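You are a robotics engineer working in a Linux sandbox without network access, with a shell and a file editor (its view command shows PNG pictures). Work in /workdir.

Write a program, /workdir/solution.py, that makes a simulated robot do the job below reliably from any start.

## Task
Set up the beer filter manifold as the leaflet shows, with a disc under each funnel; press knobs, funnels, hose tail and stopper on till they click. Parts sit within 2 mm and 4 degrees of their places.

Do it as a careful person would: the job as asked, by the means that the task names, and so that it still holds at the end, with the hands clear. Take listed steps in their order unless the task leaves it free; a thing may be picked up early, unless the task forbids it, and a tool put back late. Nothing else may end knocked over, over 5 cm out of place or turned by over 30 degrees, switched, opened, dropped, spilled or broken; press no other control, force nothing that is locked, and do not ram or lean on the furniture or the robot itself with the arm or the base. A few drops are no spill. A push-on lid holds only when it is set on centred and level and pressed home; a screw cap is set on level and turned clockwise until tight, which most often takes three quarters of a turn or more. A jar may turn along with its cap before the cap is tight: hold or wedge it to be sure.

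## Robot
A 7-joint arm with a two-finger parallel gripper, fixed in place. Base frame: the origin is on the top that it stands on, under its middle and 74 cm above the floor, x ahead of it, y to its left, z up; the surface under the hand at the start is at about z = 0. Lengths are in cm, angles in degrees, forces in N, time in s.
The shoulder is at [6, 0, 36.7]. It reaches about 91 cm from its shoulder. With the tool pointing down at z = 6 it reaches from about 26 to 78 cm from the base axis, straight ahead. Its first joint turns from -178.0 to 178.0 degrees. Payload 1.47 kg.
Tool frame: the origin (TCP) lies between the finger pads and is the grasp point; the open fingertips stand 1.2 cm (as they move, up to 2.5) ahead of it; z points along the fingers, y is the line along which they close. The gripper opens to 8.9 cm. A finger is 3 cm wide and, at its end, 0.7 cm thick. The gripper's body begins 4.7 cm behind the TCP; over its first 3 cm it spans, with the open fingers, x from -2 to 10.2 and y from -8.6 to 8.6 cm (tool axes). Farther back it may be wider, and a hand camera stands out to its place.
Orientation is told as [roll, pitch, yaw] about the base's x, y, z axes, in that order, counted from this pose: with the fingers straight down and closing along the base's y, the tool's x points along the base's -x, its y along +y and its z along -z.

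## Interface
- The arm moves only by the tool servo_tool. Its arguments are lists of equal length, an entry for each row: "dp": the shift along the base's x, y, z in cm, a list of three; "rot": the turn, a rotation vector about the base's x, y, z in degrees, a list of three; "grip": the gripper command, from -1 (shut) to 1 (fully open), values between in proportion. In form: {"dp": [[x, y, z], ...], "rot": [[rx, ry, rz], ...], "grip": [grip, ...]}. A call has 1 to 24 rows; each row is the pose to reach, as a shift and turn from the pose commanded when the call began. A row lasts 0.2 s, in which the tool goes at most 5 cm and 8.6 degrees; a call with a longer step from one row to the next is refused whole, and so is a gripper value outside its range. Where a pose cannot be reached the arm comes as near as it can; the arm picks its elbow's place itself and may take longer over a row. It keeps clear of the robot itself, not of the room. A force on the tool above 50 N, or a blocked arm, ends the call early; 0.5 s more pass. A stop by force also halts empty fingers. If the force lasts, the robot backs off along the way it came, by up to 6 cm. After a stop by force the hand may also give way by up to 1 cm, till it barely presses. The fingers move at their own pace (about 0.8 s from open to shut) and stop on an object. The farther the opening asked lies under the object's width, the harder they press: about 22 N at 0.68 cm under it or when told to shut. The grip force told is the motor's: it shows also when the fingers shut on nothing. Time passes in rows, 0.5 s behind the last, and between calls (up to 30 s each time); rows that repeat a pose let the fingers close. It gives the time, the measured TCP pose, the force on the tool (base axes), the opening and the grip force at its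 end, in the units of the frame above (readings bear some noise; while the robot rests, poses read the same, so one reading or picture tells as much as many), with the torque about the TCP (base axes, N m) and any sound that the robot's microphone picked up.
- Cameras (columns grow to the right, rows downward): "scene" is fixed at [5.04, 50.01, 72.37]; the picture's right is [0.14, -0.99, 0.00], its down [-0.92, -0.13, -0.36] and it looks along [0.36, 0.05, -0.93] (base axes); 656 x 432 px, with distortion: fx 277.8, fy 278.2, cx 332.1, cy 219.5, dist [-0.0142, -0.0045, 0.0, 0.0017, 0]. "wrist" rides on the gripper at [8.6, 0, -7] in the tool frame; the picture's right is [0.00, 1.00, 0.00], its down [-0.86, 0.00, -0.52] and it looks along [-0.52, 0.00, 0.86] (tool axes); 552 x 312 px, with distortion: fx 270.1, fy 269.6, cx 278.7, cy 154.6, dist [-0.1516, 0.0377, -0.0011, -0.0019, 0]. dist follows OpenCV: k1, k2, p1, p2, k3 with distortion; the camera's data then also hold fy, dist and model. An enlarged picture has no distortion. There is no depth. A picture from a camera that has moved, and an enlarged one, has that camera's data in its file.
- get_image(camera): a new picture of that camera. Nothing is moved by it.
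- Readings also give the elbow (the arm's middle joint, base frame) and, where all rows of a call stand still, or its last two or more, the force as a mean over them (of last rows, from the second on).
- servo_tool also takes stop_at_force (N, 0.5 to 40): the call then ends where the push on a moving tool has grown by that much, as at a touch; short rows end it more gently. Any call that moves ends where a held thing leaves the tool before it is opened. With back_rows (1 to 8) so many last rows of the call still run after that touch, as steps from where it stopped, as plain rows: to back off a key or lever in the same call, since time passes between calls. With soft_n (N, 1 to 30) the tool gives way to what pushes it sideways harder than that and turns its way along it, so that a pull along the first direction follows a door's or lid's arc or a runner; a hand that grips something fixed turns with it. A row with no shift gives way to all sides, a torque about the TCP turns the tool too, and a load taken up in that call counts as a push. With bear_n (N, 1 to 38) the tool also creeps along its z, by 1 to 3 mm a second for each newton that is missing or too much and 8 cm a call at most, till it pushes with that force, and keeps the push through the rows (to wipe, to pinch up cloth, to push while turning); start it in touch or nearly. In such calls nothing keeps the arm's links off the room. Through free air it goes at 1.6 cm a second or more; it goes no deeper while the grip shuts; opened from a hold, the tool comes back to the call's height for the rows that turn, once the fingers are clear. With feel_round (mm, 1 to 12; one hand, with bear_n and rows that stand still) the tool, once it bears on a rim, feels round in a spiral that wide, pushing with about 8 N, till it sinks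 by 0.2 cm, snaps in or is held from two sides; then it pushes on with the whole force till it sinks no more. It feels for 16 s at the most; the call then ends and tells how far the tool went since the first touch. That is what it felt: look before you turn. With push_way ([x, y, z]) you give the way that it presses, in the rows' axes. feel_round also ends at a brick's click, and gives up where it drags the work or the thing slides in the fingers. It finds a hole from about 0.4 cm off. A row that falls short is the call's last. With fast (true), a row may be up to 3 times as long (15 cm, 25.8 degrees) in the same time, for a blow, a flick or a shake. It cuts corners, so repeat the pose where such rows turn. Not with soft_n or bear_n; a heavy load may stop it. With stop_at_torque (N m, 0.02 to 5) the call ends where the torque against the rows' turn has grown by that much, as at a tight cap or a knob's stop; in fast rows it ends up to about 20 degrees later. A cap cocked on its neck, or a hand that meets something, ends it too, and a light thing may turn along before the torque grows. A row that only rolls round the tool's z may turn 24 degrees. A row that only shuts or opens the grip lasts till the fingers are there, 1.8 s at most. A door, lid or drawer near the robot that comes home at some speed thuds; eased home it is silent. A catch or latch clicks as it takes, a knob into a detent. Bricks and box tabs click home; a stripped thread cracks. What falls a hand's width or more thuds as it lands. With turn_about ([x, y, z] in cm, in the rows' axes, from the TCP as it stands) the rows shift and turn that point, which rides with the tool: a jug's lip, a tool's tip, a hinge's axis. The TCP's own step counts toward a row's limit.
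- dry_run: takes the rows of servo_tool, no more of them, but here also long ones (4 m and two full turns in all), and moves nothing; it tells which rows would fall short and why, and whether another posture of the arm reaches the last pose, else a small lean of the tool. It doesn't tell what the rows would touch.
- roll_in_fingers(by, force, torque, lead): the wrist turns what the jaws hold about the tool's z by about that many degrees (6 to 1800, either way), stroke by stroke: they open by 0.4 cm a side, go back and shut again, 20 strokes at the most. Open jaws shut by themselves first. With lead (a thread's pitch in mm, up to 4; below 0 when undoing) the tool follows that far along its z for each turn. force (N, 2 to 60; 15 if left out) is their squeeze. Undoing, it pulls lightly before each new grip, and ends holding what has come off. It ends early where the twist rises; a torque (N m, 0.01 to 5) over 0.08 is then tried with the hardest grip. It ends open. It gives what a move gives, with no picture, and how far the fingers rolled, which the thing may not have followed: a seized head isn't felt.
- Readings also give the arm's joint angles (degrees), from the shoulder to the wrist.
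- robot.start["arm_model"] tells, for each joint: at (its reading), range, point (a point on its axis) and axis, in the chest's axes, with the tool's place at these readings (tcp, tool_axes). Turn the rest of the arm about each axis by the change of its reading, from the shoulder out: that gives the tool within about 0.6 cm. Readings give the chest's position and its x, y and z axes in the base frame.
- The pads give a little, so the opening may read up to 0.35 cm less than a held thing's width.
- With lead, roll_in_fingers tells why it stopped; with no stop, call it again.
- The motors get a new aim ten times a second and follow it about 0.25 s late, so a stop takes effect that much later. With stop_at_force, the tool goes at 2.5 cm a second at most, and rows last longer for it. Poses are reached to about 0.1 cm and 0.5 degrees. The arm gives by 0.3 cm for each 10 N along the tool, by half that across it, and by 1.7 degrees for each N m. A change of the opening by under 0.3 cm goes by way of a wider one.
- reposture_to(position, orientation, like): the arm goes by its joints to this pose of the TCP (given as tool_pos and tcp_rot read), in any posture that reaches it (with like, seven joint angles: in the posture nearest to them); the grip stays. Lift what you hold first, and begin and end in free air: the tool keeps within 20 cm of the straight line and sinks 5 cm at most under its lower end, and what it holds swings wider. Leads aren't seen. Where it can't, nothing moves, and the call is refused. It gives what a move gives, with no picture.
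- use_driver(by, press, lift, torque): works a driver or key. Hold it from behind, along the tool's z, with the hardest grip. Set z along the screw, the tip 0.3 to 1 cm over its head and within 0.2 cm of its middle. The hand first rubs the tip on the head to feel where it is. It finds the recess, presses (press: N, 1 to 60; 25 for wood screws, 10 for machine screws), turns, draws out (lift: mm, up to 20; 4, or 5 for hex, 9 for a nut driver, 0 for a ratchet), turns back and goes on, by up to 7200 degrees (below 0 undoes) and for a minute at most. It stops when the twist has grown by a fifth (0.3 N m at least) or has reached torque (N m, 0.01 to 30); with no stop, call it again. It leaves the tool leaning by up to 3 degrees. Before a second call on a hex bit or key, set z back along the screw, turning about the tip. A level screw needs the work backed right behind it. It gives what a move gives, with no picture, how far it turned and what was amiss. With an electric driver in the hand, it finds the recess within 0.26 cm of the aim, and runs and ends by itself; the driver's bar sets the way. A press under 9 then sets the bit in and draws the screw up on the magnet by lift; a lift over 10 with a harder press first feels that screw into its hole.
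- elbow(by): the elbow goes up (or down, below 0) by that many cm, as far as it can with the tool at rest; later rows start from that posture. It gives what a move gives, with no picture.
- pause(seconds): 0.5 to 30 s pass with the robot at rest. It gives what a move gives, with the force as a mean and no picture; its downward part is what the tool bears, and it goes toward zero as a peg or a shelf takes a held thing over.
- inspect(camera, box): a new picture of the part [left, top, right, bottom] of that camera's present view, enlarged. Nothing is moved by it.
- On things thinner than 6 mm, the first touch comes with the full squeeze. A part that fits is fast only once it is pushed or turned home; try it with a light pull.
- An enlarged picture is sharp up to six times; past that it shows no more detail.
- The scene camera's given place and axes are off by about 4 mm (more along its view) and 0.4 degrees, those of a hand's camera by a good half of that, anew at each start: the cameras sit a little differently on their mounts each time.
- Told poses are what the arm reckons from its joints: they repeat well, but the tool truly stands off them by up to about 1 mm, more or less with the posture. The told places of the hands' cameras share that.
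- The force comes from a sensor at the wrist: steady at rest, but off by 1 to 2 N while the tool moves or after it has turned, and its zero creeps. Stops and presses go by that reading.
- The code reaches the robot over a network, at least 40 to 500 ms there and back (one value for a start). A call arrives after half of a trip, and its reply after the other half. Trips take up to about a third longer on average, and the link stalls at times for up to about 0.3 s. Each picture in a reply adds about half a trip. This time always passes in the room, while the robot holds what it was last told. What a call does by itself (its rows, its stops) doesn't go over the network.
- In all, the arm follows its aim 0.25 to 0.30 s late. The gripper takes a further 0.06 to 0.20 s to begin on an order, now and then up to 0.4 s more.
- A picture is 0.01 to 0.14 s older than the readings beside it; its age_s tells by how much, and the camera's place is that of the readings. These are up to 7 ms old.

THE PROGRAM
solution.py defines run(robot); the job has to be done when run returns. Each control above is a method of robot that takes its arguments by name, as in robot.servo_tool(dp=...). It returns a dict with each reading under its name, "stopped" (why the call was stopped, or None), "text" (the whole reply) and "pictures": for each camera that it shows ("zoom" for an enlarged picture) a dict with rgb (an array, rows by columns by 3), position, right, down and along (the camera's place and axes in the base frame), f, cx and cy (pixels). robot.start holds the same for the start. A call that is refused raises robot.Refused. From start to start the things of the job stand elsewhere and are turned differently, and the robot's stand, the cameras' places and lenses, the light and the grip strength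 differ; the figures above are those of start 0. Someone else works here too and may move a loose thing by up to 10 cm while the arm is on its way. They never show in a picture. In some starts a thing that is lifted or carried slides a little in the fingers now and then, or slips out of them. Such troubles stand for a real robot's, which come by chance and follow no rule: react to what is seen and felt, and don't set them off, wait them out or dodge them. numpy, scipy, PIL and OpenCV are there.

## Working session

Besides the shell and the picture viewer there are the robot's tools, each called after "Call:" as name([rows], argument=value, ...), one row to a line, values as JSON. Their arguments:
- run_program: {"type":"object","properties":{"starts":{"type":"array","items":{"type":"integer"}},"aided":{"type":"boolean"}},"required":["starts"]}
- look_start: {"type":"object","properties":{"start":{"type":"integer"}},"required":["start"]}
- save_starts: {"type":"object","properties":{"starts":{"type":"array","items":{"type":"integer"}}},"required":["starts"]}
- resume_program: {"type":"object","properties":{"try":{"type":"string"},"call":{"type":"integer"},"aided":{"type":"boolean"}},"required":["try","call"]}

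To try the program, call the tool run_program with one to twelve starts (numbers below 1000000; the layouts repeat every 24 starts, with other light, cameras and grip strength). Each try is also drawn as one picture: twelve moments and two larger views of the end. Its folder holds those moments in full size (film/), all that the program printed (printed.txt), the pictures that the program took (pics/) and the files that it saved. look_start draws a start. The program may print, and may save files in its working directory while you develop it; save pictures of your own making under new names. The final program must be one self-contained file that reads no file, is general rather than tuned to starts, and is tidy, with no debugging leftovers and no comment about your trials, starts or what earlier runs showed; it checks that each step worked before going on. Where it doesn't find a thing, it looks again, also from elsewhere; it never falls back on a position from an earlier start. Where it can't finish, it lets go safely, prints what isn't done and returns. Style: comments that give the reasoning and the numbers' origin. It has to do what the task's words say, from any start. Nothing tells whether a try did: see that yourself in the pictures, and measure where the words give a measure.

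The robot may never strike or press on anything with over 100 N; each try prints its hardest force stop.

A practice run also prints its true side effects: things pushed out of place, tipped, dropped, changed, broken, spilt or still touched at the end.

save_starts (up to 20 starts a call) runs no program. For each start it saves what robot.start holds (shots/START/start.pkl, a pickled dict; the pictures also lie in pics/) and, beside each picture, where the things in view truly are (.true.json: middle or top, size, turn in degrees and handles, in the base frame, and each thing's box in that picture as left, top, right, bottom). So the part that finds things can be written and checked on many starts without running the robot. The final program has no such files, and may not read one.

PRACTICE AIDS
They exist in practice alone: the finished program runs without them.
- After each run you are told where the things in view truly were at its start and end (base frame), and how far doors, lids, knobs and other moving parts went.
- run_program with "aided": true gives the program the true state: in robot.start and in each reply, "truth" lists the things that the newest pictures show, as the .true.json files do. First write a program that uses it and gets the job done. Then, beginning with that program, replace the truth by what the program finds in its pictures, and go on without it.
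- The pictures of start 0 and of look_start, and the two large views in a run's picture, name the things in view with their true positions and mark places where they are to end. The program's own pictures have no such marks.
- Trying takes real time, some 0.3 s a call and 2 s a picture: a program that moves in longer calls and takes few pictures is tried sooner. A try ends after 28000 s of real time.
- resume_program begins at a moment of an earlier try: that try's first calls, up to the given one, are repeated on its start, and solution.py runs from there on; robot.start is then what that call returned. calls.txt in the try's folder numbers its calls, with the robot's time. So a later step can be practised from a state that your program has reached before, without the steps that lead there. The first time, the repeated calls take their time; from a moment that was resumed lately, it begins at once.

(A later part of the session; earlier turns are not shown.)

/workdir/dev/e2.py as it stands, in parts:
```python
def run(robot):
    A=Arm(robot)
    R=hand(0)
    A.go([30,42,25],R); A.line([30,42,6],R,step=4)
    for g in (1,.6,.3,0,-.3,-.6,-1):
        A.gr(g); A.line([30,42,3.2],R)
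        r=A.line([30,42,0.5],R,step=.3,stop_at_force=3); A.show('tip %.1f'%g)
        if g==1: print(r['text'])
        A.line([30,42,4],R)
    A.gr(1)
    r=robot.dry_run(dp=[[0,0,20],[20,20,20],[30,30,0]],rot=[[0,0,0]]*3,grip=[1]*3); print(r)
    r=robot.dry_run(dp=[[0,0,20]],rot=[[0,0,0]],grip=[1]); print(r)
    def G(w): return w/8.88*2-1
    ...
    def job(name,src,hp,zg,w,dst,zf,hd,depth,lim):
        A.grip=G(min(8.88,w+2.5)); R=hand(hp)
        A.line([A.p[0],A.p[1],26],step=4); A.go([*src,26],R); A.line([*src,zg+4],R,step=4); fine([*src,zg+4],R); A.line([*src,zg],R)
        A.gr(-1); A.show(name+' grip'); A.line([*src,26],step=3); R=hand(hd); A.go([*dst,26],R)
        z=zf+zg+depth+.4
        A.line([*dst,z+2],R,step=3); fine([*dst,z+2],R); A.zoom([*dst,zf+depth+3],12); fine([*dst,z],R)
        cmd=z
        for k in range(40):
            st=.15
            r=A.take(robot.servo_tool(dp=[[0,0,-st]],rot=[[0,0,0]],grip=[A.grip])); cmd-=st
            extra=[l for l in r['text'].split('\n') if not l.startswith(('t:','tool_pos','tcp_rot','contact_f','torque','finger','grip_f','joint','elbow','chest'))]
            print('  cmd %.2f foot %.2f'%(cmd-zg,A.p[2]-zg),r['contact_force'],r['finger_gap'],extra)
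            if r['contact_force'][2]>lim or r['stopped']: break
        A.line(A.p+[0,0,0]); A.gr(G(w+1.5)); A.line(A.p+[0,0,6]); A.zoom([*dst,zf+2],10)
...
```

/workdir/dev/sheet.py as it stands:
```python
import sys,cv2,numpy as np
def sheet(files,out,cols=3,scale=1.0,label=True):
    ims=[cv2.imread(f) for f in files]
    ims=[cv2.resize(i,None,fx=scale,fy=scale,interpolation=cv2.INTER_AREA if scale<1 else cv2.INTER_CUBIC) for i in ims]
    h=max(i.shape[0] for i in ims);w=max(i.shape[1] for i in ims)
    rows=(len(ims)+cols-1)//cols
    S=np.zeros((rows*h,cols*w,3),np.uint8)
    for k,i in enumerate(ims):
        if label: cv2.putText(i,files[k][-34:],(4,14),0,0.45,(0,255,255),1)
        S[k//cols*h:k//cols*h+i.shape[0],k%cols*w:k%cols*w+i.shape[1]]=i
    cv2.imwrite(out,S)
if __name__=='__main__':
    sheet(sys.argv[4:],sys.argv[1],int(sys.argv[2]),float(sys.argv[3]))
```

Call:
run_program(starts=[0], aided=true)

```text
start 0: the program ran to its end; ended at 405 s after 353 calls; force stops 6, the hardest at 66 N; side effects: none; picture: runs/006_start0/film.png
truly, at the start (base frame, cm): filter manifold middle [28.4, 20.9, 4.1], turned 90.0 degrees; filter head middle [17.4, 17.7, 2.7], turned 69.0 degrees; sintered disc middle [26.0, -3.2, 2.1], turned -89.0 degrees; funnel lid middle [43.5, 52.7, 1.4], turned 167.0 degrees; filter head middle [36.3, -22.3, 2.7], turned 13.0 degrees; sintered disc middle [26.1, -11.2, 2.1], turned -89.0 degrees; funnel lid middle [1.0, 69.1, 1.4], turned 148.0 degrees; filter head middle [49.6, -14.6, 2.7], turned -108.0 degrees; sintered disc middle [26.2, -19.2, 2.1], turned -89.0 degrees; funnel lid middle [18.9, 50.4, 1.4], turned -82.0 degrees; filter funnel middle [6.9, 45.0, 3.4], turned -99.0 degrees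; valve knob middle [44.7, 62.9, 1.0], turned 53.0 degrees; filter funnel middle [10.0, 56.3, 3.4], turned 95.0 degrees; valve knob middle [29.8, 72.3, 1.0], turned -39.0 degrees; filter funnel middle [19.8, 65.2, 3.4], turned 17.0 degrees; valve knob middle [33.0, 65.1, 1.0], turned 159.0 degrees
truly, at the end (base frame, cm): filter manifold middle [27.7, 22.9, 4.1], turned 92.0 degrees; filter head middle [17.4, 17.7, 2.7], turned 69.0 degrees; sintered disc middle [26.0, -3.2, 2.1], turned -89.0 degrees; funnel lid middle [43.5, 52.7, 1.4], turned 167.0 degrees; filter head middle [31.8, 26.4, 1.7], turned 148.0 degrees; sintered disc middle [26.1, -11.2, 2.1], turned -89.0 degrees; funnel lid middle [1.0, 69.1, 1.4], turned 148.0 degrees; sintered disc middle [31.9, 18.9, 0.3], turned -112.0 degrees; funnel lid middle [21.4, 17.5, 1.4], turned 82.0 degrees; filter funnel middle [31.0, 22.1, 7.9], turned -83.0 degrees; valve knob middle [44.7, 62.9, 1.0], turned 53.0 degrees; filter funnel middle [10.0, 56.3, 3.4], turned 95.0 degrees; valve knob middle [29.8, 72.3, 1.0], turned -39.0 degrees; filter funnel middle [19.8, 65.2, 3.4], turned 17.0 degrees; valve knob middle [43.0, 34.3, 1.0], turned -80.0 degrees; hose tail middle [35.0, 35.1, 1.1], turned -97.0 degrees
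0.2, -0.4, -0.8] 1.61 ['stops so far: 6, the hardest at 66 N']
  cmd 15.15 foot 15.05 [0.3, -0.8, -0.6] 1.61 ['stops so far: 6, the hardest at 66 N']
  cmd 15.00 foot 14.96 [0.5, -0.5, -0.5] 1.61 ['stops so far: 6, the hardest at 66 N']
  cmd 14.85 foot 14.74 [0.4, -0.1, -0.2] 1.61 ['stops so far: 6, the hardest at 66 N']
  cmd 14.70 foot 14.61 [0.6, -0.4, -0.6] 1.61 ['stops so far: 6, the hardest at 66 N']
  cmd 14.55 foot 14.49 [0.5, -0.4, -0.1] 1.61 ['stops so far: 6, the hardest at 66 N']
  cmd 14.40 foot 14.25 [0.1, -0.2, -0.2] 1.61 ['stops so far: 6, the hardest at 66 N']
  cmd 14.25 foot 14.15 [0.4, -0.4, -0.5] 1.61 ['stops so far: 6, the hardest at 66 N']
  cmd 14.10 foot 14.05 [0.2, -0.3, -0.3] 1.61 ['stops so far: 6, the hardest at 66 N']
  cmd 13.95 foot 13.84 [0.0, -0.3, -0.1] 1.61 ['stops so far: 6, the hardest at 66 N']
  cmd 13.80 foot 13.72 [0.1, -0.3, -0.4] 1.61 ['stops so far: 6, the hardest at 66 N']
  cmd 13.65 foot 13.62 [0.3, -0.8, -0.3] 1.61 ['stops so far: 6, the hardest at 66 N']
  cmd 13.50 foot 13.36 [-0.2, -0.5, -0.6] 1.61 ['stops so far: 6, the hardest at 66 N']
  cmd 13.35 foot 13.24 [0.3, -0.7, -0.2] 1.61 ['stops so far: 6, the hardest at 66 N']
  cmd 13.20 foot 13.13 [0.0, -0.8, -0.7] 1.61 ['stops so far: 6, the hardest at 66 N']
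  cmd 13.05 foot 12.90 [0.6, -0.4, -0.8] 1.61 ['stops so far: 6, the hardest at 66 N']
  cmd 12.90 foot 12.82 [0.4, -0.5, -0.3] 1.61 ['stops so far: 6, the hardest at 66 N']
  cmd 12.75 foot 12.69 [0.4, -0.2, -0.3] 1.61 ['stops so far: 6, the hardest at 66 N']
  cmd 12.60 foot 12.51 [0.2, -0.4, -0.4] 1.61 ['stops so far: 6, the hardest at 66 N']
  cmd 12.45 foot 12.29 [0.2, -0.9, -0.4] 1.61 ['stops so far: 6, the hardest at 66 N']
  cmd 12.30 foot 12.20 [0.1, -0.4, -0.1] 1.61 ['stops so far: 6, the hardest at 66 N']
  cmd 12.15 foot 12.11 [0.3, -0.5, 0.0] 1.61 ['stops so far: 6, the hardest at 66 N']
  cmd 12.00 foot 11.89 [-0.2, -0.5, 0.0] 1.61 ['stops so far: 6, the hardest at 66 N']
  cmd 11.85 foot 11.76 [-0.1, -0.2, -0.2] 1.61 ['stops so far: 6, the hardest at 66 N']
  cmd 11.70 foot 11.61 [0.2, -0.2, -0.3] 1.61 ['stops so far: 6, the hardest at 66 N']
  cmd 11.55 foot 11.47 [0.4, -0.2, -0.3] 1.61 ['stops so far: 6, the hardest at 66 N']
  cmd 11.40 foot 11.32 [0.1, -0.4, -0.1] 1.61 ['stops so far: 6, the hardest at 66 N']
  cmd 11.25 foot 11.17 [0.5, -0.3, -0.7] 1.61 ['stops so far: 6, the hardest at 66 N']
  cmd 11.10 foot 11.08 [0.3, -0.5, -0.8] 1.61 ['stops so far: 6, the hardest at 66 N']
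```

```bash
cd /workdir; cut -c1-420 runs/006_start0/printed.txt | head -75
```

```text
STOP stopped in row 5: the force on the tool passed its limit at 50 N (the readings are from after the stop); the commanded pose is now the measured one
STOP stopped in row 3: the force on the tool passed its limit at 58 N (the readings are from after the stop); the commanded pose is now the measured one
STOP stopped in row 2: the force on the tool changed by as much as was asked; the commanded pose now lies on the row's line, as far along as the tool got
tip 1.0 11.7 [29.9, 41.8, 7.39] [2.8, -0.7, 179.7] F [0.1, 0.4, 1.3] T [-0.04, 0.03, -0.01] gap 8.88 0.2 J [55.8, 30.3, 4.4, 122.7, -5.9, 30.0, 65.1] stopped in row 2: the force on the tool changed by as much as was asked; the commanded pose now lies on the row's line, as far along as the tool got
t: 11.7
tool_pos: [29.9, 41.8, 7.39]
tcp_rot: [2.8, -0.7, 179.7]
contact_force: [0.1, 0.4, 1.3]
torque: [-0.04, 0.03, -0.01]
finger_gap: 8.88
grip_force: 0.2
joint angles: [55.8, 30.3, 4.4, 122.7, -5.9, 30.0, 65.1]
elbow: [16.49, 16.2, 59.41]
joints allow a turn about the tool's z of: [160.0, -280.0]
chest position: [-0.0, 0.01, 36.71]
chest axes: [[1.0, 0.0, 0.0], [0.0, 1.0, 0.0], [0.0, 0.0, 1.0]]
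stops so far: 2, the hardest at 58 N
stopped in row 2: the force on the tool changed by as much as was asked; the commanded pose now lies on the row's line, as far along as the tool got
STOP stopped in row 2: the force on the tool passed its limit at 56 N (the readings are from after the stop); the commanded pose is now the measured one
STOP stopped in row 3: the force on the tool passed its limit at 66 N (the readings are from after the stop); the commanded pose is now the measured one
STOP stopped in row 2: the force on the tool changed by as much as was asked; the commanded pose now lies on the row's line, as far along as the tool got
tip 0.6 16.9 [30.12, 42.16, 7.46] [4.0, -1.1, 179.4] F [0.1, 0.0, 0.0] T [0.0, 0.02, 0.0] gap 7.13 0.0 J [56.3, 31.2, 4.1, 120.4, -5.9, 32.6, 65.5] stopped in row 2: the force on the tool changed by as much as was asked; the commanded pose now lies on the row's line, as far along as the tool got
STOP stopped in row 1: the force on the tool passed its limit at 50 N (the readings are from after the stop); the commanded pose is now the measured one
STOP stopped in row 2: the force on the tool changed by as much as was asked; the commanded pose now lies on the row's line, as far along as the tool got
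tip 0.3 25.7 [30.61, 40.32, 5.02] [2.7, -1.3, 179.6] F [-0.2, -19.6, 16.3] T [-0.38, 0.25, 0.34] gap 6.65 14.1 J [54.2, 33.0, 4.1, 123.8, -5.8, 26.4, 63.4] stopped in row 2: the force on the tool changed by as much as was asked; the commanded pose now lies on the row's line, as far along as the tool got
STOP stopped in row 1: the force on the tool passed its limit at 55 N (the readings are from after the stop); the commanded pose is now the measured one
STOP stopped in row 2: the force on the tool changed by as much as was asked; the commanded pose now lies on the row's line, as far along as the tool got
tip 0.0 34.4 [30.98, 39.93, 4.7] [2.6, -0.6, 179.6] F [0.4, -24.7, 18.4] T [-0.39, 0.29, 0.42] gap 5.93 16.2 J [54.4, 33.2, 3.4, 124.5, -6.4, 25.1, 63.5] stopped in row 2: the force on the tool changed by as much as was asked; the commanded pose now lies on the row's line, as far along as the tool got
STOP stopped in row 3: the force on the tool changed by as much as was asked; the commanded pose now lies on the row's line, as far along as the tool got
tip -0.3 39.6 [30.06, 41.98, 3.13] [0.0, -0.1, 179.8] F [0.7, -1.4, -1.5] T [0.0, -0.01, 0.04] gap 3.12 0.3 J [55.7, 36.4, 3.8, 123.2, -6.2, 20.6, 64.8] stopped in row 3: the force on the tool changed by as much as was asked; the commanded pose now lies on the row's line, as far along as the tool got
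STOP stopped in row 2: the force on the tool changed by as much as was asked; the commanded pose now lies on the row's line, as far along as the tool got
tip -0.6 44.2 [30.14, 41.56, 3.08] [0.7, -0.1, -179.7] F [0.0, -0.6, -0.5] T [0.03, 0.0, 0.0] gap 1.87 0.0 J [55.8, 36.3, 3.5, 123.4, -6.5, 21.2, 64.5] stopped in row 2: the force on the tool changed by as much as was asked; the commanded pose now lies on the row's line, as far along as the tool got
STOP stopped in row 2: the force on the tool changed by as much as was asked; the commanded pose now lies on the row's line, as far along as the tool got
tip -1.0 48.3 [30.14, 41.52, 3.41] [0.5, -0.3, -178.9] F [0.9, -0.6, -0.3] T [-0.06, 0.0, 0.65] gap 1.25 21.8 J [55.2, 35.7, 4.0, 123.6, -6.4, 21.4, 63.4] stopped in row 2: the force on the tool changed by as much as was asked; the commanded pose now lies on the row's line, as far along as the tool got
{'stopped': None, 'text': 'would fall short: row 2, 3 (row 2: the arm is stretched; short by 4.8 cm and 0.0 degrees; no clear posture reaches the last pose from here)', 'would fall short': 'row 2, 3 (row 2: the arm is stretched; short by 4.8 cm and 0.0 degrees; no clear posture reaches the last pose from here)', 'truth': [{'name': 'filter manifold', 'centre': [27.7, 22.9, 4.1], 'size': [38.8, 12.4, 8.2], 'yaw': 92.0,
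{'stopped': None, 'text': 'every row is in reach', 'every row is in reach': '', 'truth': [{'name': 'filter manifold', 'centre': [27.7, 22.9, 4.1], 'size': [38.8, 12.4, 8.2], 'yaw': 92.0, 'tilt': 0, 'foot_top_z': [0.0, 8.2]}, {'name': 'filter head', 'centre': [17.4, 17.7, 2.7], 'size': [4.8, 4.8, 5.3], 'yaw': 69.0, 'tilt': 0, 'foot_top_z': [0.0, 5.3]}, {'name': 'sintered disc', 'centre': [26.0, -3.2, 2.1], 'size': [4.
tail grip 63.1 [38.41, 10.9, 3.89] [0.0, 0.0, -90.2] F [0.1, 0.0, -0.3] T [-0.01, 0.01, 0.01] gap 2.09 22.2 J [29.2, 22.2, -5.9, 152.3, 21.3, 6.1, -87.3] None
  cmd 6.65 foot 6.78 [0.3, -0.2, -0.2] 2.09 ['stops so far: 6, the hardest at 66 N']
  cmd 6.50 foot 6.62 [0.5, -0.1, -0.1] 2.09 ['stops so far: 6, the hardest at 66 N']
  cmd 6.35 foot 6.39 [0.0, 0.1, -0.3] 2.09 ['stops so far: 6, the hardest at 66 N']
  cmd 6.20 foot 6.30 [0.3, 0.5, -0.3] 2.09 ['stops so far: 6, the hardest at 66 N']
  cmd 6.05 foot 6.09 [-0.1, -0.1, -0.4] 2.09 ['stops so far: 6, the hardest at 66 N']
  cmd 5.90 foot 6.00 [0.3, -0.1, -0.4] 2.09 ['stops so far: 6, the hardest at 66 N']
  cmd 5.75 foot 5.90 [0.5, 0.0, -0.5] 2.09 ['stops so far: 6, the hardest at 66 N']
  cmd 5.60 foot 5.67 [0.3, 0.0, -0.2] 2.09 ['stops so far: 6, the hardest at 66 N']
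  cmd 5.45 foot 5.55 [0.4, -0.2, -0.3] 2.09 ['stops so far: 6, the hardest at 66 N']
  cmd 5.30 foot 5.43 [0.2, -0.1, -0.8] 2.09 ['stops so far: 6, the hardest at 66 N']
  cmd 5.15 foot 5.18 [0.2, -0.3, -0.7] 2.09 ['stops so far: 6, the hardest at 66 N']
  cmd 5.00 foot 5.08 [0.1, -0.3, -0.5] 2.09 ['stops so far: 6, the hardest at 66 N']
  cmd 4.85 foot 5.04 [-0.3, -1.0, 1.8] 2.09 ['stops so far: 6, the hardest at 66 N']
  cmd 4.70 foot 5.03 [-1.1, -3.2, 7.3] 2.09 ['stops so far: 6, the hardest at 66 N']
  cmd 4.55 foot 5.03 [-1.6, -4.1, 10.0] 2.09 ['stops so far: 6, the hardest at 66 N']
  cmd 4.40 foot 5.03 [-2.1, -5.2, 12.6] 2.09 ['stops so far: 6, the hardest at 66 N']
  cmd 4.25 foot 5.03 [-3.0, -7.2, 17.9] 2.09 ['stops so far: 6, the hardest at 66 N']
  cmd 4.10 foot 5.03 [-3.1, -8.4, 20.6] 2.09 ['stops so far: 6, the hardest at 66 N']
  cmd 3.95 foot 5.03 [-4.3, -10.6, 25.5] 2.09 ['stops so far: 6, the hardest at 66 N']
  cmd 3.80 foot 5.02 [-4.9, -11.6, 27.8] 2.09 ['stops so far: 6, the hardest at 66 N']
  cmd 3.65 foot 5.02 [-6.2, -13.6, 33.2] 2.09 ['stops so far: 6, the hardest at 66 N']
stopper grip 108.7 [42.04, 23.0, 3.94] [0.0, 0.0, -80.3] F [-0.2, -0.5, -0.6] T [0.07, -0.04, 0.02] gap 2.09 21.9 J [37.1, 29.3, -3.5, 135.8, 6.5, 15.1, -72.0] None
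  cmd 6.65 foot 6.71 [0.1, 0.3, -0.8] 2.09 ['stops so far: 6, the hardest at 66 N']
  cmd 6.50 foot 6.53 [0.1, 0.1, -0.4] 2.09 ['stops so far: 6, the hardest at 66 N']
  cmd 6.35 foot 6.41 [-0.3, 0.0, -0.7] 2.09 ['stops so far: 6, the hardest at 66 N']
  cmd 6.20 foot 6.21 [-0.1, 0.0, -0.7] 2.09 ['stops so far: 6, the hardest at 66 N']
  cmd 6.05 foot 6.09 [-0.4, -0.2, -0.7] 2.09 ['stops so far: 6, the hardest at 66 N']
  cmd 5.90 foot 5.94 [-0.4, -0.3, -0.6] 2.09 ['stops so far: 6, the hardest at 66 N']
  cmd 5.75 foot 5.80 [-0.2, -0.2, -0.4] 2.09 ['stops so far: 6, the hardest at 66 N']
  cmd 5.60 foot 5.64 [-0.4, -0.1, -0.6] 2.09 ['stops so far: 6, the hardest at 66 N']
  cmd 5.45 foot 5.53 [-0.4, -0.1, -0.6] 2.09 ['stops so far: 6, the hardest at 66 N']
  cmd 5.30 foot 5.32 [-0.1, -0.4, -0.5] 2.09 ['stops so far: 6, the hardest at 66 N']
  cmd 5.15 foot 5.20 [0.2, -0.1, -0.6] 2.09 ['stops so far: 6, the hardest at 66 N']
  cmd 5.00 foot 5.03 [-0.1, 1.3, -0.1] 2.09 ['stops so far: 6, the hardest at 66 N']
  cmd 4.85 foot 5.02 [-0.5, 3.8, 0.9] 2.09 ['stops so far: 6, the hardest at 66 N']
  cmd 4.70 foot 5.02 [-2.2, 0.1, 9.4] 2.09 ['stops so far: 6, the hardest at 66 N']
  cmd 4.55 foot 5.01 [-1.9, 2.1, 11.8] 2.09 ['stops so far: 6, the hardest at 66 N']
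  cmd 4.40 foot 5.01 [-3.5, 0.9, 18.6] 2.09 ['stops so far: 6, the hardest at 66 N']
```

```bash
cd /workdir; sed -i 's/30,42/18,32/g' dev/e2.py; sed -i 's/^def run(robot):/_log=open("log.txt","w")\ndef print(*a): _log.write(" ".join(map(str,a))+"\\n"); _log.flush()\ndef run(robot):/' dev/e2.py; sed -i '/dry_run/d' dev/e2.py; sed -i 's/(1,.6,.3,0,-.3,-.6,-1)/(1,.75,.5,.25,0,-.25,-.5,-.75,-1)/; s/for k in range(40)/for k in range(26)/' dev/e2.py; cat dev/lib0.py dev/e2.py > solution.py
```

```text
(no output)
```

Call:
run_program(starts=[0], aided=true)

```text
start 0: the program ran to its end; ended at 349 s after 297 calls; force stops 1, the hardest at 50 N; side effects: none; picture: runs/007_start0/film.png
truly, at the start (base frame, cm): filter manifold middle [28.4, 20.9, 4.1], turned 90.0 degrees; filter head middle [17.4, 17.7, 2.7], turned 69.0 degrees; sintered disc middle [26.0, -3.2, 2.1], turned -89.0 degrees; funnel lid middle [43.5, 52.7, 1.4], turned 167.0 degrees; filter head middle [36.3, -22.3, 2.7], turned 13.0 degrees; sintered disc middle [26.1, -11.2, 2.1], turned -89.0 degrees; funnel lid middle [1.0, 69.1, 1.4], turned 148.0 degrees; filter head middle [49.6, -14.6, 2.7], turned -108.0 degrees; sintered disc middle [26.2, -19.2, 2.1], turned -89.0 degrees; funnel lid middle [18.9, 50.4, 1.4], turned -82.0 degrees; filter funnel middle [6.9, 45.0, 3.4], turned -99.0 degrees; valve knob middle [44.7, 62.9, 1.0], turned 53.0 degrees; filter funnel middle [10.0, 56.3, 3.4], turned 95.0 degrees; valve knob middle [29.8, 72.3, 1.0], turned -39.0 degrees; filter funnel middle [19.8, 65.2, 3.4], turned 17.0 degrees; valve knob middle [33.0, 65.1, 1.0], turned 159.0 degrees
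truly, at the end (base frame, cm): filter manifold middle [28.4, 20.9, 4.1], turned 90.0 degrees; filter head middle [17.4, 17.7, 2.7], turned 69.0 degrees; sintered disc middle [26.0, -3.2, 2.1], turned -89.0 degrees; funnel lid middle [43.5, 52.7, 1.4], turned 167.0 degrees; sintered disc middle [26.1, -11.2, 2.1], turned -89.0 degrees; funnel lid middle [1.0, 69.1, 1.4], turned 148.0 degrees; funnel lid middle [28.3, 21.0, 17.6], turned -60.0 degrees; filter funnel middle [28.2, 20.9, 13.5], turned -79.0 degrees; valve knob middle [44.7, 62.9, 1.0], turned 53.0 degrees; filter funnel middle [10.0, 56.3, 3.4], turned 95.0 degrees; valve knob middle [29.8, 72.3, 1.0], turned -39.0 degrees; filter funnel middle [19.8, 65.2, 3.4], turned 17.0 degrees; valve knob middle [33.4, 20.9, 5.8], turned -144.0 degrees; hose tail middle [28.2, 36.4, 7.6], turned -123.0 degrees; end stopper middle [28.2, 5.4, 6.6], turned -8.0 degrees; manifold leaflet middle [54.5, 21.4, 13.3], turned -90.0 degrees
```

```bash
cd /workdir; d=$(ls -d runs/*|tail -1); ls $d; grep -v '^STOP' $d/log.txt | sed 's/J \[.*//' | cut -c1-150 | awk 'NR==1||NR>13'; F=($(ls $d/pics/*zoom*.png)); python3 dev/sheet.py dev/s.png 4 .8 ${F[@]}
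```

```text
calls.txt
film
film.png
log.txt
pics
printed.txt
solution.py
tip 1.0 12.2 [18.06, 31.95, 1.67] [0.0, 0.0, -180.0] F [-0.4, -0.2, 0.3] T [0.03, -0.05, -0.01] gap 8.88 0.1 
stopped in row 7: the force on the tool changed by as much as was asked; the commanded pose now lies on the row's line, as far along as the tool got
tip 0.8 17.6 [18.04, 31.99, 1.67] [0.0, 0.0, -179.9] F [-0.3, -0.5, 0.9] T [0.05, -0.13, -0.02] gap 7.8 0.1 
tip 0.5 22.5 [18.05, 32.07, 1.97] [0.0, 0.1, -180.0] F [0.6, 0.2, 0.7] T [-0.02, 0.06, 0.0] gap 6.67 0.0 
tip 0.2 27.5 [18.11, 31.96, 2.21] [0.1, -0.3, 179.9] F [-0.4, 0.3, 0.6] T [-0.07, -0.05, 0.0] gap 5.59 0.2 
tip 0.0 32.2 [17.95, 32.1, 2.38] [0.0, 0.1, -180.0] F [0.3, -0.3, 1.2] T [0.03, 0.02, 0.0] gap 4.39 0.5 
tip -0.2 36.8 [17.93, 32.13, 2.49] [0.0, 0.1, 180.0] F [-0.8, 0.1, 1.1] T [-0.03, -0.12, 0.0] gap 3.29 0.3 
tip -0.5 41.3 [18.02, 32.06, 2.54] [0.0, 0.1, 180.0] F [0.0, 0.0, 0.8] T [-0.01, 0.0, -0.01] gap 2.21 0.1 
tip -0.8 45.7 [18.02, 32.08, 2.53] [0.0, -0.1, -179.9] F [0.0, 0.0, 0.7] T [0.0, 0.0, 0.0] gap 1.08 0.0 
tip -1.0 49.9 [18.02, 32.1, 2.49] [0.0, -0.1, -180.0] F [0.3, -0.4, -0.2] T [0.08, 0.06, -0.01] gap 0.19 1.3 
tail grip 63.9 [38.33, 10.94, 3.85] [-0.1, -0.1, -90.4] F [0.2, 0.0, 0.0] T [0.02, 0.02, 0.01] gap 2.09 22.0 
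  cmd 6.65 foot 6.65 [0.3, -0.3, -0.3] 2.09 ['stops so far: 1, the hardest at 50 N']
  cmd 6.50 foot 6.55 [0.6, 0.1, 0.4] 2.09 ['stops so far: 1, the hardest at 50 N']
  cmd 6.35 foot 6.36 [0.1, -0.2, 0.4] 2.09 ['stops so far: 1, the hardest at 50 N']
  cmd 6.20 foot 6.28 [-0.3, -0.4, 0.7] 2.09 ['stops so far: 1, the hardest at 50 N']
  cmd 6.05 foot 6.25 [-1.7, -1.3, 4.0] 2.09 ['stops so far: 1, the hardest at 50 N']
  cmd 5.90 foot 6.24 [-3.6, -2.9, 7.5] 2.09 ['stops so far: 1, the hardest at 50 N']
  cmd 5.75 foot 5.75 [-1.8, 0.3, 0.4] 2.09 ['stops so far: 1, the hardest at 50 N']
  cmd 5.60 foot 5.64 [-2.4, 0.2, 0.5] 2.09 ['stops so far: 1, the hardest at 50 N']
  cmd 5.45 foot 5.48 [-2.6, -0.5, 0.8] 2.09 ['stops so far: 1, the hardest at 50 N']
  cmd 5.30 foot 5.39 [-2.6, -0.1, 0.7] 2.09 ['stops so far: 1, the hardest at 50 N']
  cmd 5.15 foot 5.24 [-2.6, -0.5, 0.9] 2.09 ['stops so far: 1, the hardest at 50 N']
  cmd 5.00 foot 5.11 [-4.3, -1.3, 3.9] 2.09 ['heard: snap', 'stops so far: 1, the hardest at 50 N']
  cmd 4.85 foot 5.11 [-3.9, -2.5, 6.1] 2.09 ['stops so far: 1, the hardest at 50 N']
  cmd 4.70 foot 5.11 [-4.3, -3.6, 8.6] 2.09 ['stops so far: 1, the hardest at 50 N']
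  cmd 4.55 foot 5.10 [-5.6, -5.9, 14.2] 2.09 ['stops so far: 1, the hardest at 50 N']
  cmd 4.40 foot 5.07 [-6.2, -6.5, 15.9] 2.09 ['stops so far: 1, the hardest at 50 N']
  cmd 4.25 foot 5.01 [-6.6, -7.3, 19.0] 2.09 ['stops so far: 1, the hardest at 50 N']
  cmd 4.10 foot 5.01 [-7.7, -9.1, 23.8] 2.09 ['stops so far: 1, the hardest at 50 N']
  cmd 3.95 foot 5.01 [-8.3, -10.0, 26.4] 2.09 ['stops so far: 1, the hardest at 50 N']
  cmd 3.80 foot 5.01 [-9.4, -9.9, 30.7] 2.09 ['stops so far: 1, the hardest at 50 N']
stopper grip 108.2 [42.09, 22.97, 3.88] [0.1, 0.1, -80.1] F [0.1, -0.4, 0.3] T [0.06, -0.01, 0.02] gap 2.09 21.8 
  cmd 6.65 foot 6.67 [-0.1, -0.3, -0.2] 2.09 ['stops so far: 1, the hardest at 50 N']
  cmd 6.50 foot 6.50 [-0.2, -0.2, -0.4] 2.09 ['stops so far: 1, the hardest at 50 N']
  cmd 6.35 foot 6.35 [0.2, 0.0, -0.6] 2.09 ['stops so far: 1, the hardest at 50 N']
  cmd 6.20 foot 6.22 [-0.3, -0.3, -0.5] 2.09 ['stops so far: 1, the hardest at 50 N']
  cmd 6.05 foot 6.18 [-0.6, -1.5, 1.8] 2.09 ['stops so far: 1, the hardest at 50 N']
  cmd 5.90 foot 6.11 [-1.5, -4.7, 7.0] 2.09 ['stops so far: 1, the hardest at 50 N']
  cmd 5.75 foot 5.81 [0.5, -4.2, 0.9] 2.09 ['stops so far: 1, the hardest at 50 N']
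  cmd 5.60 foot 5.58 [0.5, -4.3, 1.0] 2.09 ['stops so far: 1, the hardest at 50 N']
  cmd 5.45 foot 5.45 [0.7, -4.4, 0.9] 2.09 ['stops so far: 1, the hardest at 50 N']
  cmd 5.30 foot 5.33 [0.6, -4.2, 1.4] 2.09 ['stops so far: 1, the hardest at 50 N']
  cmd 5.15 foot 5.19 [0.7, -4.4, 1.0] 2.09 ['stops so far: 1, the hardest at 50 N']
  cmd 5.00 foot 5.09 [-0.2, -4.3, 2.8] 2.09 ['stops so far: 1, the hardest at 50 N']
  cmd 4.85 foot 5.00 [-1.3, -4.7, 5.9] 2.09 ['stops so far: 1, the hardest at 50 N']
  cmd 4.70 foot 5.00 [-3.3, -5.0, 12.6] 2.09 ['stops so far: 1, the hardest at 50 N']
  cmd 4.55 foot 5.00 [-4.5, -5.2, 16.4] 2.09 ['stops so far: 1, the hardest at 50 N']
  cmd 4.40 foot 5.00 [-7.3, -3.9, 24.2] 2.09 ['stops so far: 1, the hardest at 50 N']
  cmd 4.25 foot 5.00 [-8.5, -4.9, 28.8] 2.09 ['stops so far: 1, the hardest at 50 N']
  cmd 4.10 foot 4.99 [-11.7, -4.0, 37.7] 2.09 ['stops so far: 1, the hardest at 50 N']
knob grip 153.1 [33.09, 64.96, 2.85] [-0.1, 0.1, 120.0] F [0.1, -0.5, 0.1] T [0.09, 0.02, 0.01] gap 2.35 21.9 
  cmd 6.15 foot 6.17 [-0.2, 0.1, -0.3] 2.35 ['stops so far: 1, the hardest at 50 N']
  cmd 6.00 foot 6.02 [0.2, -0.2, -0.2] 2.35 ['stops so far: 1, the hardest at 50 N']
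  cmd 5.85 foot 5.89 [-0.2, -0.3, -0.2] 2.35 ['stops so far: 1, the hardest at 50 N']
  cmd 5.70 foot 5.73 [-0.1, -0.3, -0.3] 2.35 ['stops so far: 1, the hardest at 50 N']
  cmd 5.55 foot 5.68 [-1.5, -0.2, 3.3] 2.35 ['stops so far: 1, the hardest at 50 N']
  cmd 5.40 foot 5.43 [-0.4, 0.9, 0.4] 2.35 ['stops so far: 1, the hardest at 50 N']
  cmd 5.25 foot 5.31 [-0.6, 2.3, 0.3] 2.35 ['stops so far: 1, the hardest at 50 N']
  cmd 5.10 foot 5.13 [-0.9, 2.7, 0.8] 2.35 ['stops so far: 1, the hardest at 50 N']
  cmd 4.95 foot 5.00 [-0.8, 2.4, 0.8] 2.35 ['stops so far: 1, the hardest at 50 N']
  cmd 4.80 foot 4.84 [-0.5, 2.4, 0.6] 2.35 ['stops so far: 1, the hardest at 50 N']
  cmd 4.65 foot 4.75 [-1.8, 2.8, 1.8] 2.35 ['heard: snap', 'stops so far: 1, the hardest at 50 N']
  cmd 4.50 foot 4.75 [-2.7, 1.3, 5.1] 2.35 ['stops so far: 1, the hardest at 50 N']
  cmd 4.35 foot 4.75 [-4.2, 0.0, 11.4] 2.35 ['stops so far: 1, the hardest at 50 N']
  cmd 4.20 foot 4.75 [-5.0, -0.6, 14.1] 2.35 ['stops so far: 1, the hardest at 50 N']
  cmd 4.05 foot 4.71 [-6.0, -1.8, 19.5] 2.35 ['stops so far: 1, the hardest at 50 N']
  cmd 3.90 foot 4.56 [-5.5, -1.9, 19.0] 2.35 ['stops so far: 1, the hardest at 50 N']
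  cmd 3.75 foot 4.48 [-4.9, -1.9, 20.2] 2.35 ['stops so far: 1, the hardest at 50 N']
  cmd 3.60 foot 4.25 [-4.2, -2.2, 18.0] 2.33 ['stops so far: 1, the hardest at 50 N']
  cmd 3.45 foot 4.18 [-4.8, -2.4, 19.8] 2.33 ['stops so far: 1, the hardest at 50 N']
  cmd 3.30 foot 4.14 [-5.9, -3.0, 24.8] 2.33 ['stops so far: 1, the hardest at 50 N']
  cmd 3.15 foot 4.14 [-5.6, -3.7, 27.4] 2.33 ['stops so far: 1, the hardest at 50 N']
  cmd 3.00 foot 4.14 [-6.2, -4.0, 30.2] 2.33 ['stops so far: 1, the hardest at 50 N']
head grip 200.5 [36.34, -22.38, 5.95] [-0.2, -0.2, 79.9] F [0.0, -0.2, -0.2] T [0.04, -0.02, 0.0] gap 4.8 21.7 
  cmd 8.45 foot 8.43 [0.5, -0.7, -1.6] 4.8 ['stops so far: 1, the hardest at 50 N']
  cmd 8.30 foot 8.30 [-0.1, -0.4, -1.7] 4.8 ['stops so far: 1, the hardest at 50 N']
  cmd 8.15 foot 8.16 [0.1, -0.6, -1.6] 4.8 ['stops so far: 1, the hardest at 50 N']
  cmd 8.00 foot 8.00 [0.1, 0.0, -1.6] 4.8 ['stops so far: 1, the hardest at 50 N']
  cmd 7.85 foot 7.96 [-0.7, 0.8, 0.5] 4.8 ['stops so far: 1, the hardest at 50 N']
  cmd 7.70 foot 7.86 [-1.8, 1.2, 3.0] 4.8 ['stops so far: 1, the hardest at 50 N']
  cmd 7.55 foot 7.61 [-0.6, 2.2, -0.6] 4.8 ['stops so far: 1, the hardest at 50 N']
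  cmd 7.40 foot 7.47 [-0.9, 2.6, -0.5] 4.8 ['stops so far: 1, the hardest at 50 N']
  cmd 7.25 foot 7.31 [-1.3, 2.8, -0.6] 4.8 ['stops so far: 1, the hardest at 50 N']
  cmd 7.10 foot 7.17 [-0.7, 2.8, -0.7] 4.8 ['stops so far: 1, the hardest at 50 N']
  cmd 6.95 foot 7.00 [-0.7, 2.9, -0.5] 4.8 ['stops so far: 1, the hardest at 50 N']
  cmd 6.80 foot 6.89 [-0.5, 3.0, -0.3] 4.8 ['stops so far: 1, the hardest at 50 N']
  cmd 6.65 foot 6.71 [-1.0, 2.7, -0.6] 4.8 ['stops so far: 1, the hardest at 50 N']
  cmd 6.50 foot 6.54 [-0.8, 2.9, -0.4] 4.8 ['stops so far: 1, the hardest at 50 N']
  cmd 6.35 foot 6.40 [-0.9, 2.7, -0.2] 4.8 ['stops so far: 1, the hardest at 50 N']
  cmd 6.20 foot 6.26 [-0.3, 2.9, -0.4] 4.8 ['stops so far: 1, the hardest at 50 N']
  cmd 6.05 foot 6.10 [-0.7, 2.6, -0.2] 4.8 ['stops so far: 1, the hardest at 50 N']
  cmd 5.90 foot 5.95 [-0.8, 3.1, -0.8] 4.8 ['stops so far: 1, the hardest at 50 N']
  cmd 5.75 foot 5.80 [-0.4, 3.0, -0.5] 4.8 ['stops so far: 1, the hardest at 50 N']
  cmd 5.60 foot 5.68 [-0.4, 2.8, -0.2] 4.8 ['stops so far: 1, the hardest at 50 N']
  cmd 5.45 foot 5.55 [-1.3, 2.3, 2.1] 4.8 ['stops so far: 1, the hardest at 50 N']
  cmd 5.30 foot 5.55 [-2.8, 1.5, 6.3] 4.8 ['stops so far: 1, the hardest at 50 N']
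  cmd 5.15 foot 5.54 [-3.7, 0.6, 9.5] 4.8 ['stops so far: 1, the hardest at 50 N']
  cmd 5.00 foot 5.50 [-4.6, -1.0, 14.0] 4.8 ['stops so far: 1, the hardest at 50 N']
disc grip 249.1 [26.22, -19.34, 4.42] [0.3, 0.5, 179.6] F [0.5, -0.5, 0.0] T [0.07, 0.07, 0.0] gap 3.96 22.0 
  cmd 9.35 foot 9.38 [0.3, -0.6, -0.4] 3.96 ['stops so far: 1, the hardest at 50 N']
  cmd 9.20 foot 9.24 [0.1, -0.2, -0.2] 3.96 ['stops so far: 1, the hardest at 50 N']
  cmd 9.05 foot 9.08 [-0.4, -0.3, -0.3] 3.96 ['stops so far: 1, the hardest at 50 N']
  cmd 8.90 foot 8.95 [-0.6, -0.4, 2.2] 3.96 ['stops so far: 1, the hardest at 50 N']
  cmd 8.75 foot 8.95 [-1.3, -1.5, 6.0] 3.96 ['stops so far: 1, the hardest at 50 N']
funnel grip 280.7 [7.02, 44.95, 6.51] [-0.3, -0.2, 160.0] F [0.0, -0.4, -0.2] T [0.07, 0.0, 0.0] gap 5.47 21.7 
  cmd 11.35 foot 11.36 [0.4, -0.4, -0.5] 5.47 ['stops so far: 1, the hardest at 50 N']
  cmd 11.20 foot 11.25 [0.4, -0.5, -0.3] 5.47 ['stops so far: 1, the hardest at 50 N']
  cmd 11.05 foot 11.07 [0.1, -0.4, -0.5] 5.47 ['stops so far: 1, the hardest at 50 N']
  cmd 10.90 foot 10.96 [0.3, -0.7, -0.6] 5.47 ['stops so far: 1, the hardest at 50 N']
  cmd 10.75 foot 10.77 [0.4, -0.5, -0.1] 5.47 ['stops so far: 1, the hardest at 50 N']
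  cmd 10.60 foot 10.59 [0.2, -0.4, -0.3] 5.47 ['stops so far: 1, the hardest at 50 N']
  cmd 10.45 foot 10.46 [0.2, -0.8, -0.4] 5.47 ['stops so far: 1, the hardest at 50 N']
  cmd 10.30 foot 10.35 [0.1, -1.0, -0.4] 5.47 ['stops so far: 1, the hardest at 50 N']
  cmd 10.15 foot 10.08 [0.0, -0.6, -0.9] 5.47 ['stops so far: 1, the hardest at 50 N']
  cmd 10.00 foot 9.98 [0.3, -0.4, -0.6] 5.47 ['stops so far: 1, the hardest at 50 N']
  cmd 9.85 foot 9.87 [0.4, -0.6, -0.3] 5.47 ['stops so far: 1, the hardest at 50 N']
  cmd 9.70 foot 9.84 [0.2, -1.0, 2.6] 5.47 ['stops so far: 1, the hardest at 50 N']
  cmd 9.55 foot 9.73 [-1.1, -2.5, 6.1] 5.47 ['heard: snap', 'stops so far: 1, the hardest at 50 N']
  cmd 9.40 foot 9.72 [0.3, -3.3, 7.9] 5.47 ['stops so far: 1, the hardest at 50 N']
  cmd 9.25 foot 9.72 [-0.8, -3.9, 11.4] 5.47 ['stops so far: 1, the hardest at 50 N']
  cmd 9.10 foot 9.69 [-1.1, -3.1, 12.9] 5.47 ['stops so far: 1, the hardest at 50 N']
  cmd 8.95 foot 9.57 [-0.9, -2.9, 13.5] 5.47 ['stops so far: 1, the hardest at 50 N']
  cmd 8.80 foot 9.54 [-1.4, -3.7, 15.4] 5.47 ['stops so far: 1, the hardest at 50 N']
  cmd 8.65 foot 9.34 [-1.3, -3.5, 14.0] 5.47 ['stops so far: 1, the hardest at 50 N']
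  cmd 8.50 foot 9.15 [-2.0, -4.3, 15.7] 5.52 ['stops so far: 1, the hardest at 50 N']
  cmd 8.35 foot 9.09 [-1.9, -3.6, 17.4] 5.52 ['stops so far: 1, the hardest at 50 N']
  cmd 8.20 foot 8.99 [-1.8, -3.0, 17.5] 5.52 ['stops so far: 1, the hardest at 50 N']
  cmd 8.05 foot 8.83 [-1.2, -4.1, 16.9] 5.52 ['stops so far: 1, the hardest at 50 N']
  cmd 7.90 foot 8.65 [-1.3, -3.0, 16.5] 5.52 ['stops so far: 1, the hardest at 50 N']
  cmd 7.75 foot 8.45 [-0.6, -3.8, 16.5] 5.47 ['stops so far: 1, the hardest at 50 N']
  cmd 7.60 foot 8.40 [-0.9, -4.3, 17.1] 5.47 ['stops so far: 1, the hardest at 50 N']
lid grip 327.3 [18.98, 50.35, 3.88] [0.1, 0.1, 160.0] F [0.4, -0.4, -0.1] T [0.05, 0.04, 0.0] gap 1.61 22.0 
  cmd 16.95 foot 17.06 [0.0, -0.7, -0.3] 1.61 ['stops so far: 1, the hardest at 50 N']
  cmd 16.80 foot 16.88 [0.5, -0.6, -0.1] 1.61 ['stops so far: 1, the hardest at 50 N']
  cmd 16.65 foot 16.74 [0.4, -0.5, -0.1] 1.61 ['stops so far: 1, the hardest at 50 N']
  cmd 16.50 foot 16.61 [0.1, -0.3, 0.0] 1.61 ['stops so far: 1, the hardest at 50 N']
  cmd 16.35 foot 16.38 [0.3, -0.7, -0.3] 1.61 ['stops so far: 1, the hardest at 50 N']
  cmd 16.20 foot 16.26 [0.4, -0.8, 0.0] 1.61 ['stops so far: 1, the hardest at 50 N']
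  cmd 16.05 foot 16.18 [0.6, -0.9, 1.1] 1.61 ['stops so far: 1, the hardest at 50 N']
  cmd 15.90 foot 16.18 [-0.9, -1.7, 5.5] 1.61 ['stops so far: 1, the hardest at 50 N']
  cmd 15.75 foot 16.19 [-1.2, -2.6, 10.2] 1.61 ['stops so far: 1, the hardest at 50 N']
```

View /workdir/dev/s.png

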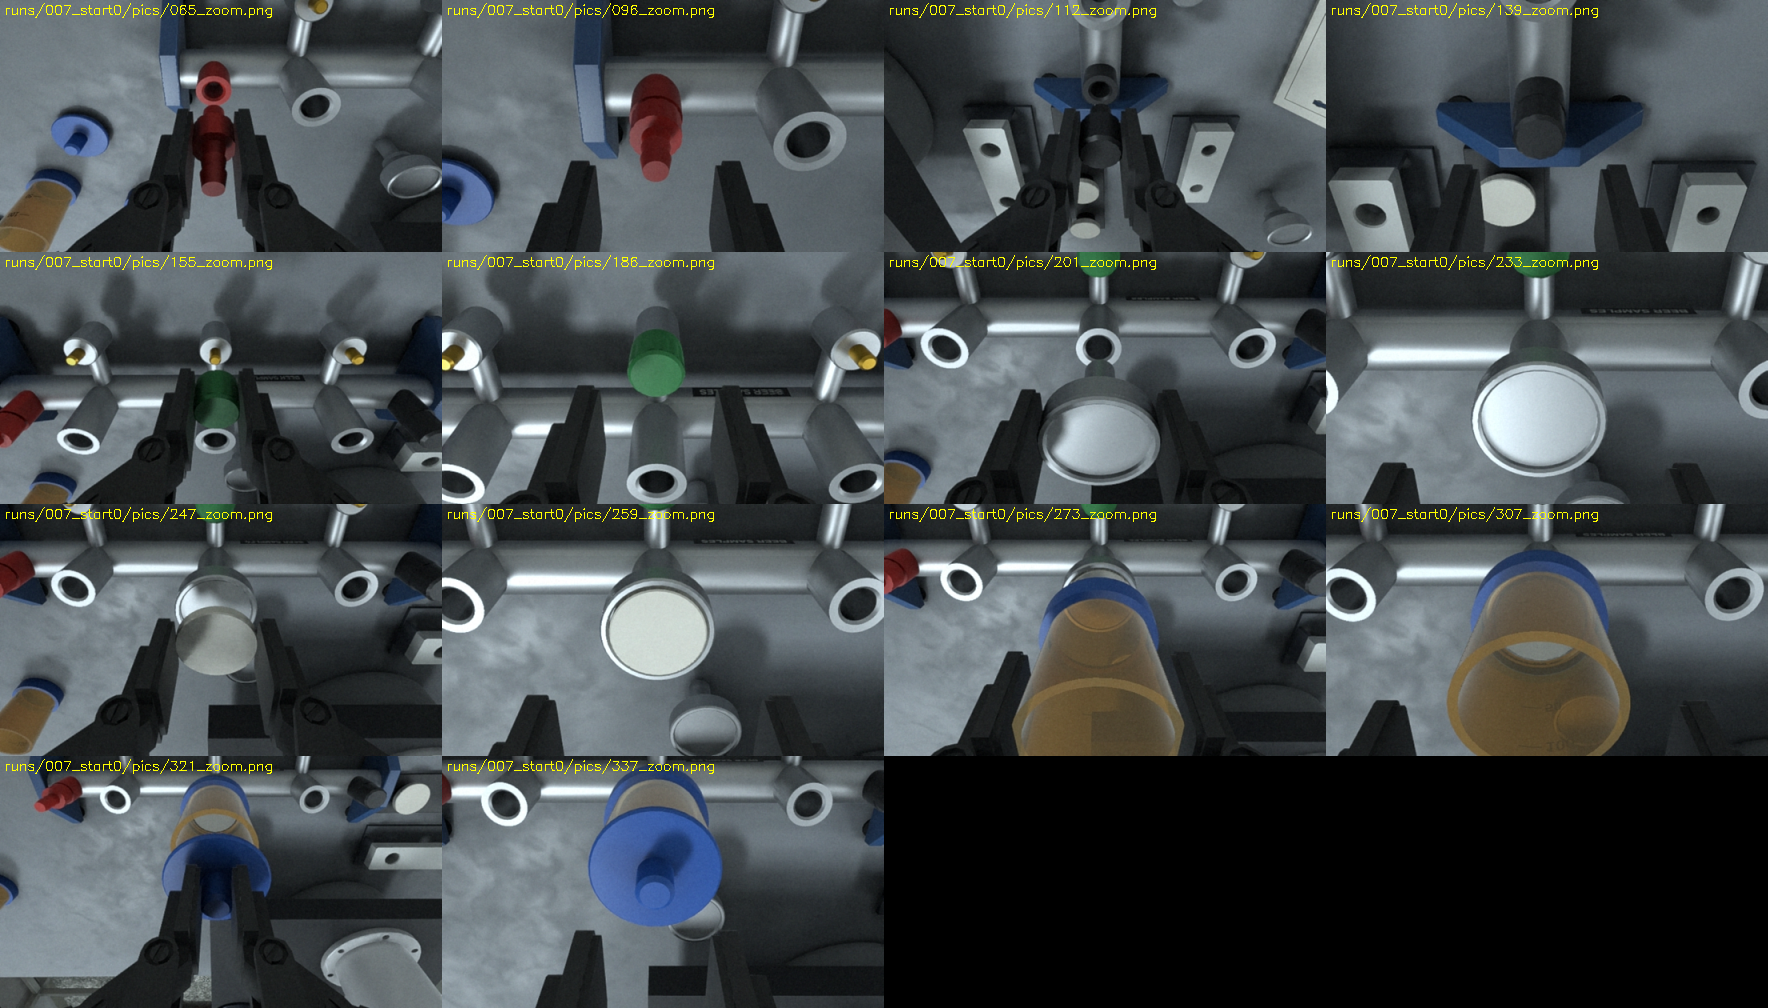

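View /workdir/runs/007_start0/film.png

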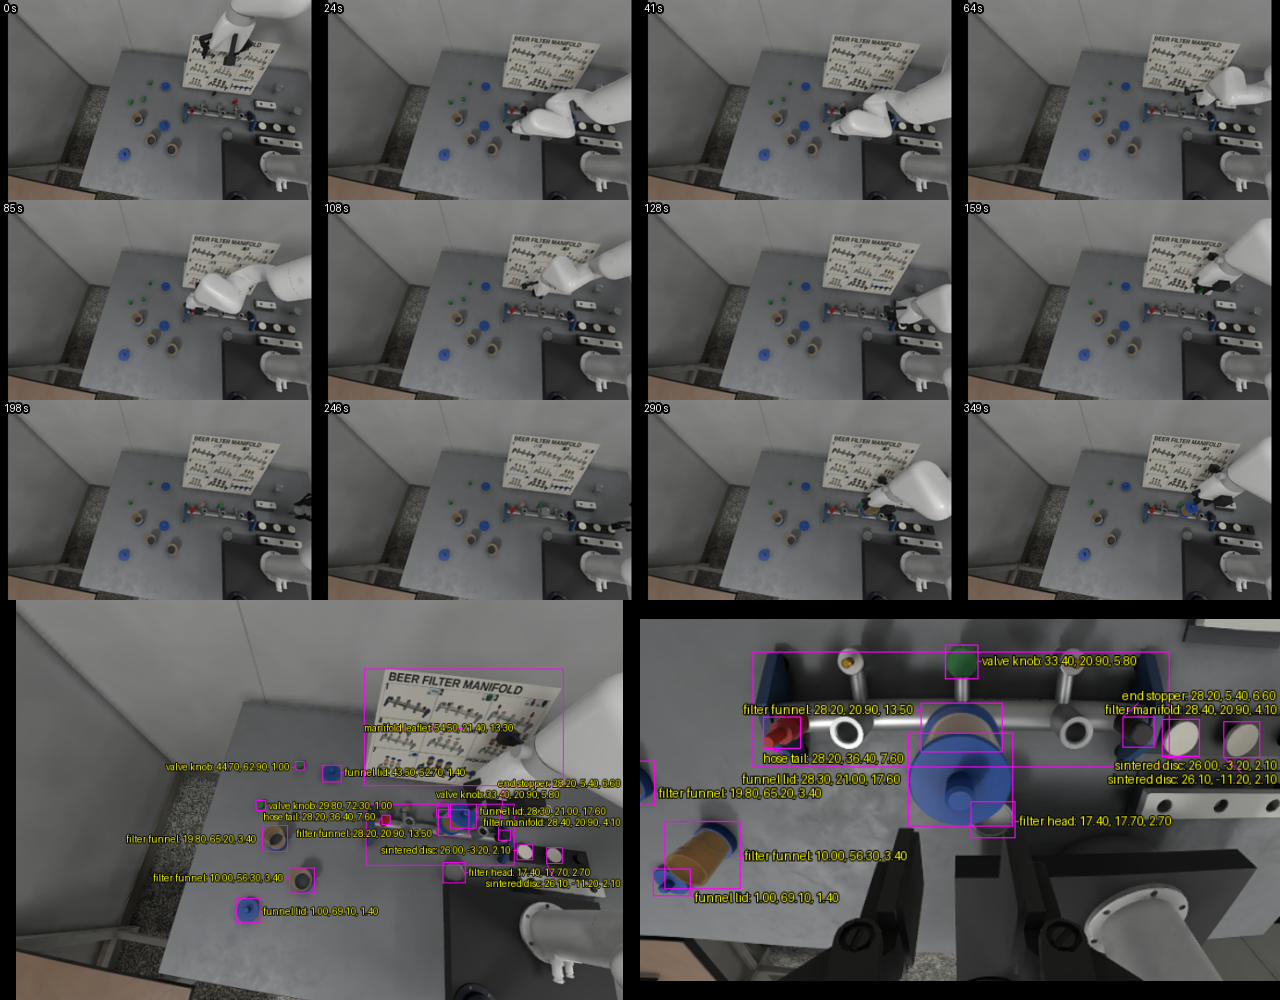

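```bash
cd /workdir; head -3 runs/007_start0/log.txt | cut -c1-250; ls runs/007_start0/film
```

```text
STOP stopped in row 7: the force on the tool changed by as much as was asked; the commanded pose now lies on the row's line, as far along as the tool got
tip 1.0 12.2 [18.06, 31.95, 1.67] [0.0, 0.0, -180.0] F [-0.4, -0.2, 0.3] T [0.03, -0.05, -0.01] gap 8.88 0.1 J [54.9, 28.1, 5.8, 148.9, -41.4, 4.2, 101.3] stopped in row 7: the force on the tool changed by as much as was asked; the commanded pose now
t: 12.2
00_0s.png
01_24s.png
02_41s.png
03_64s.png
04_85s.png
05_108s.png
06_128s.png
07_159s.png
08_198s.png
09_246s.png
10_290s.png
11_349s.png
```

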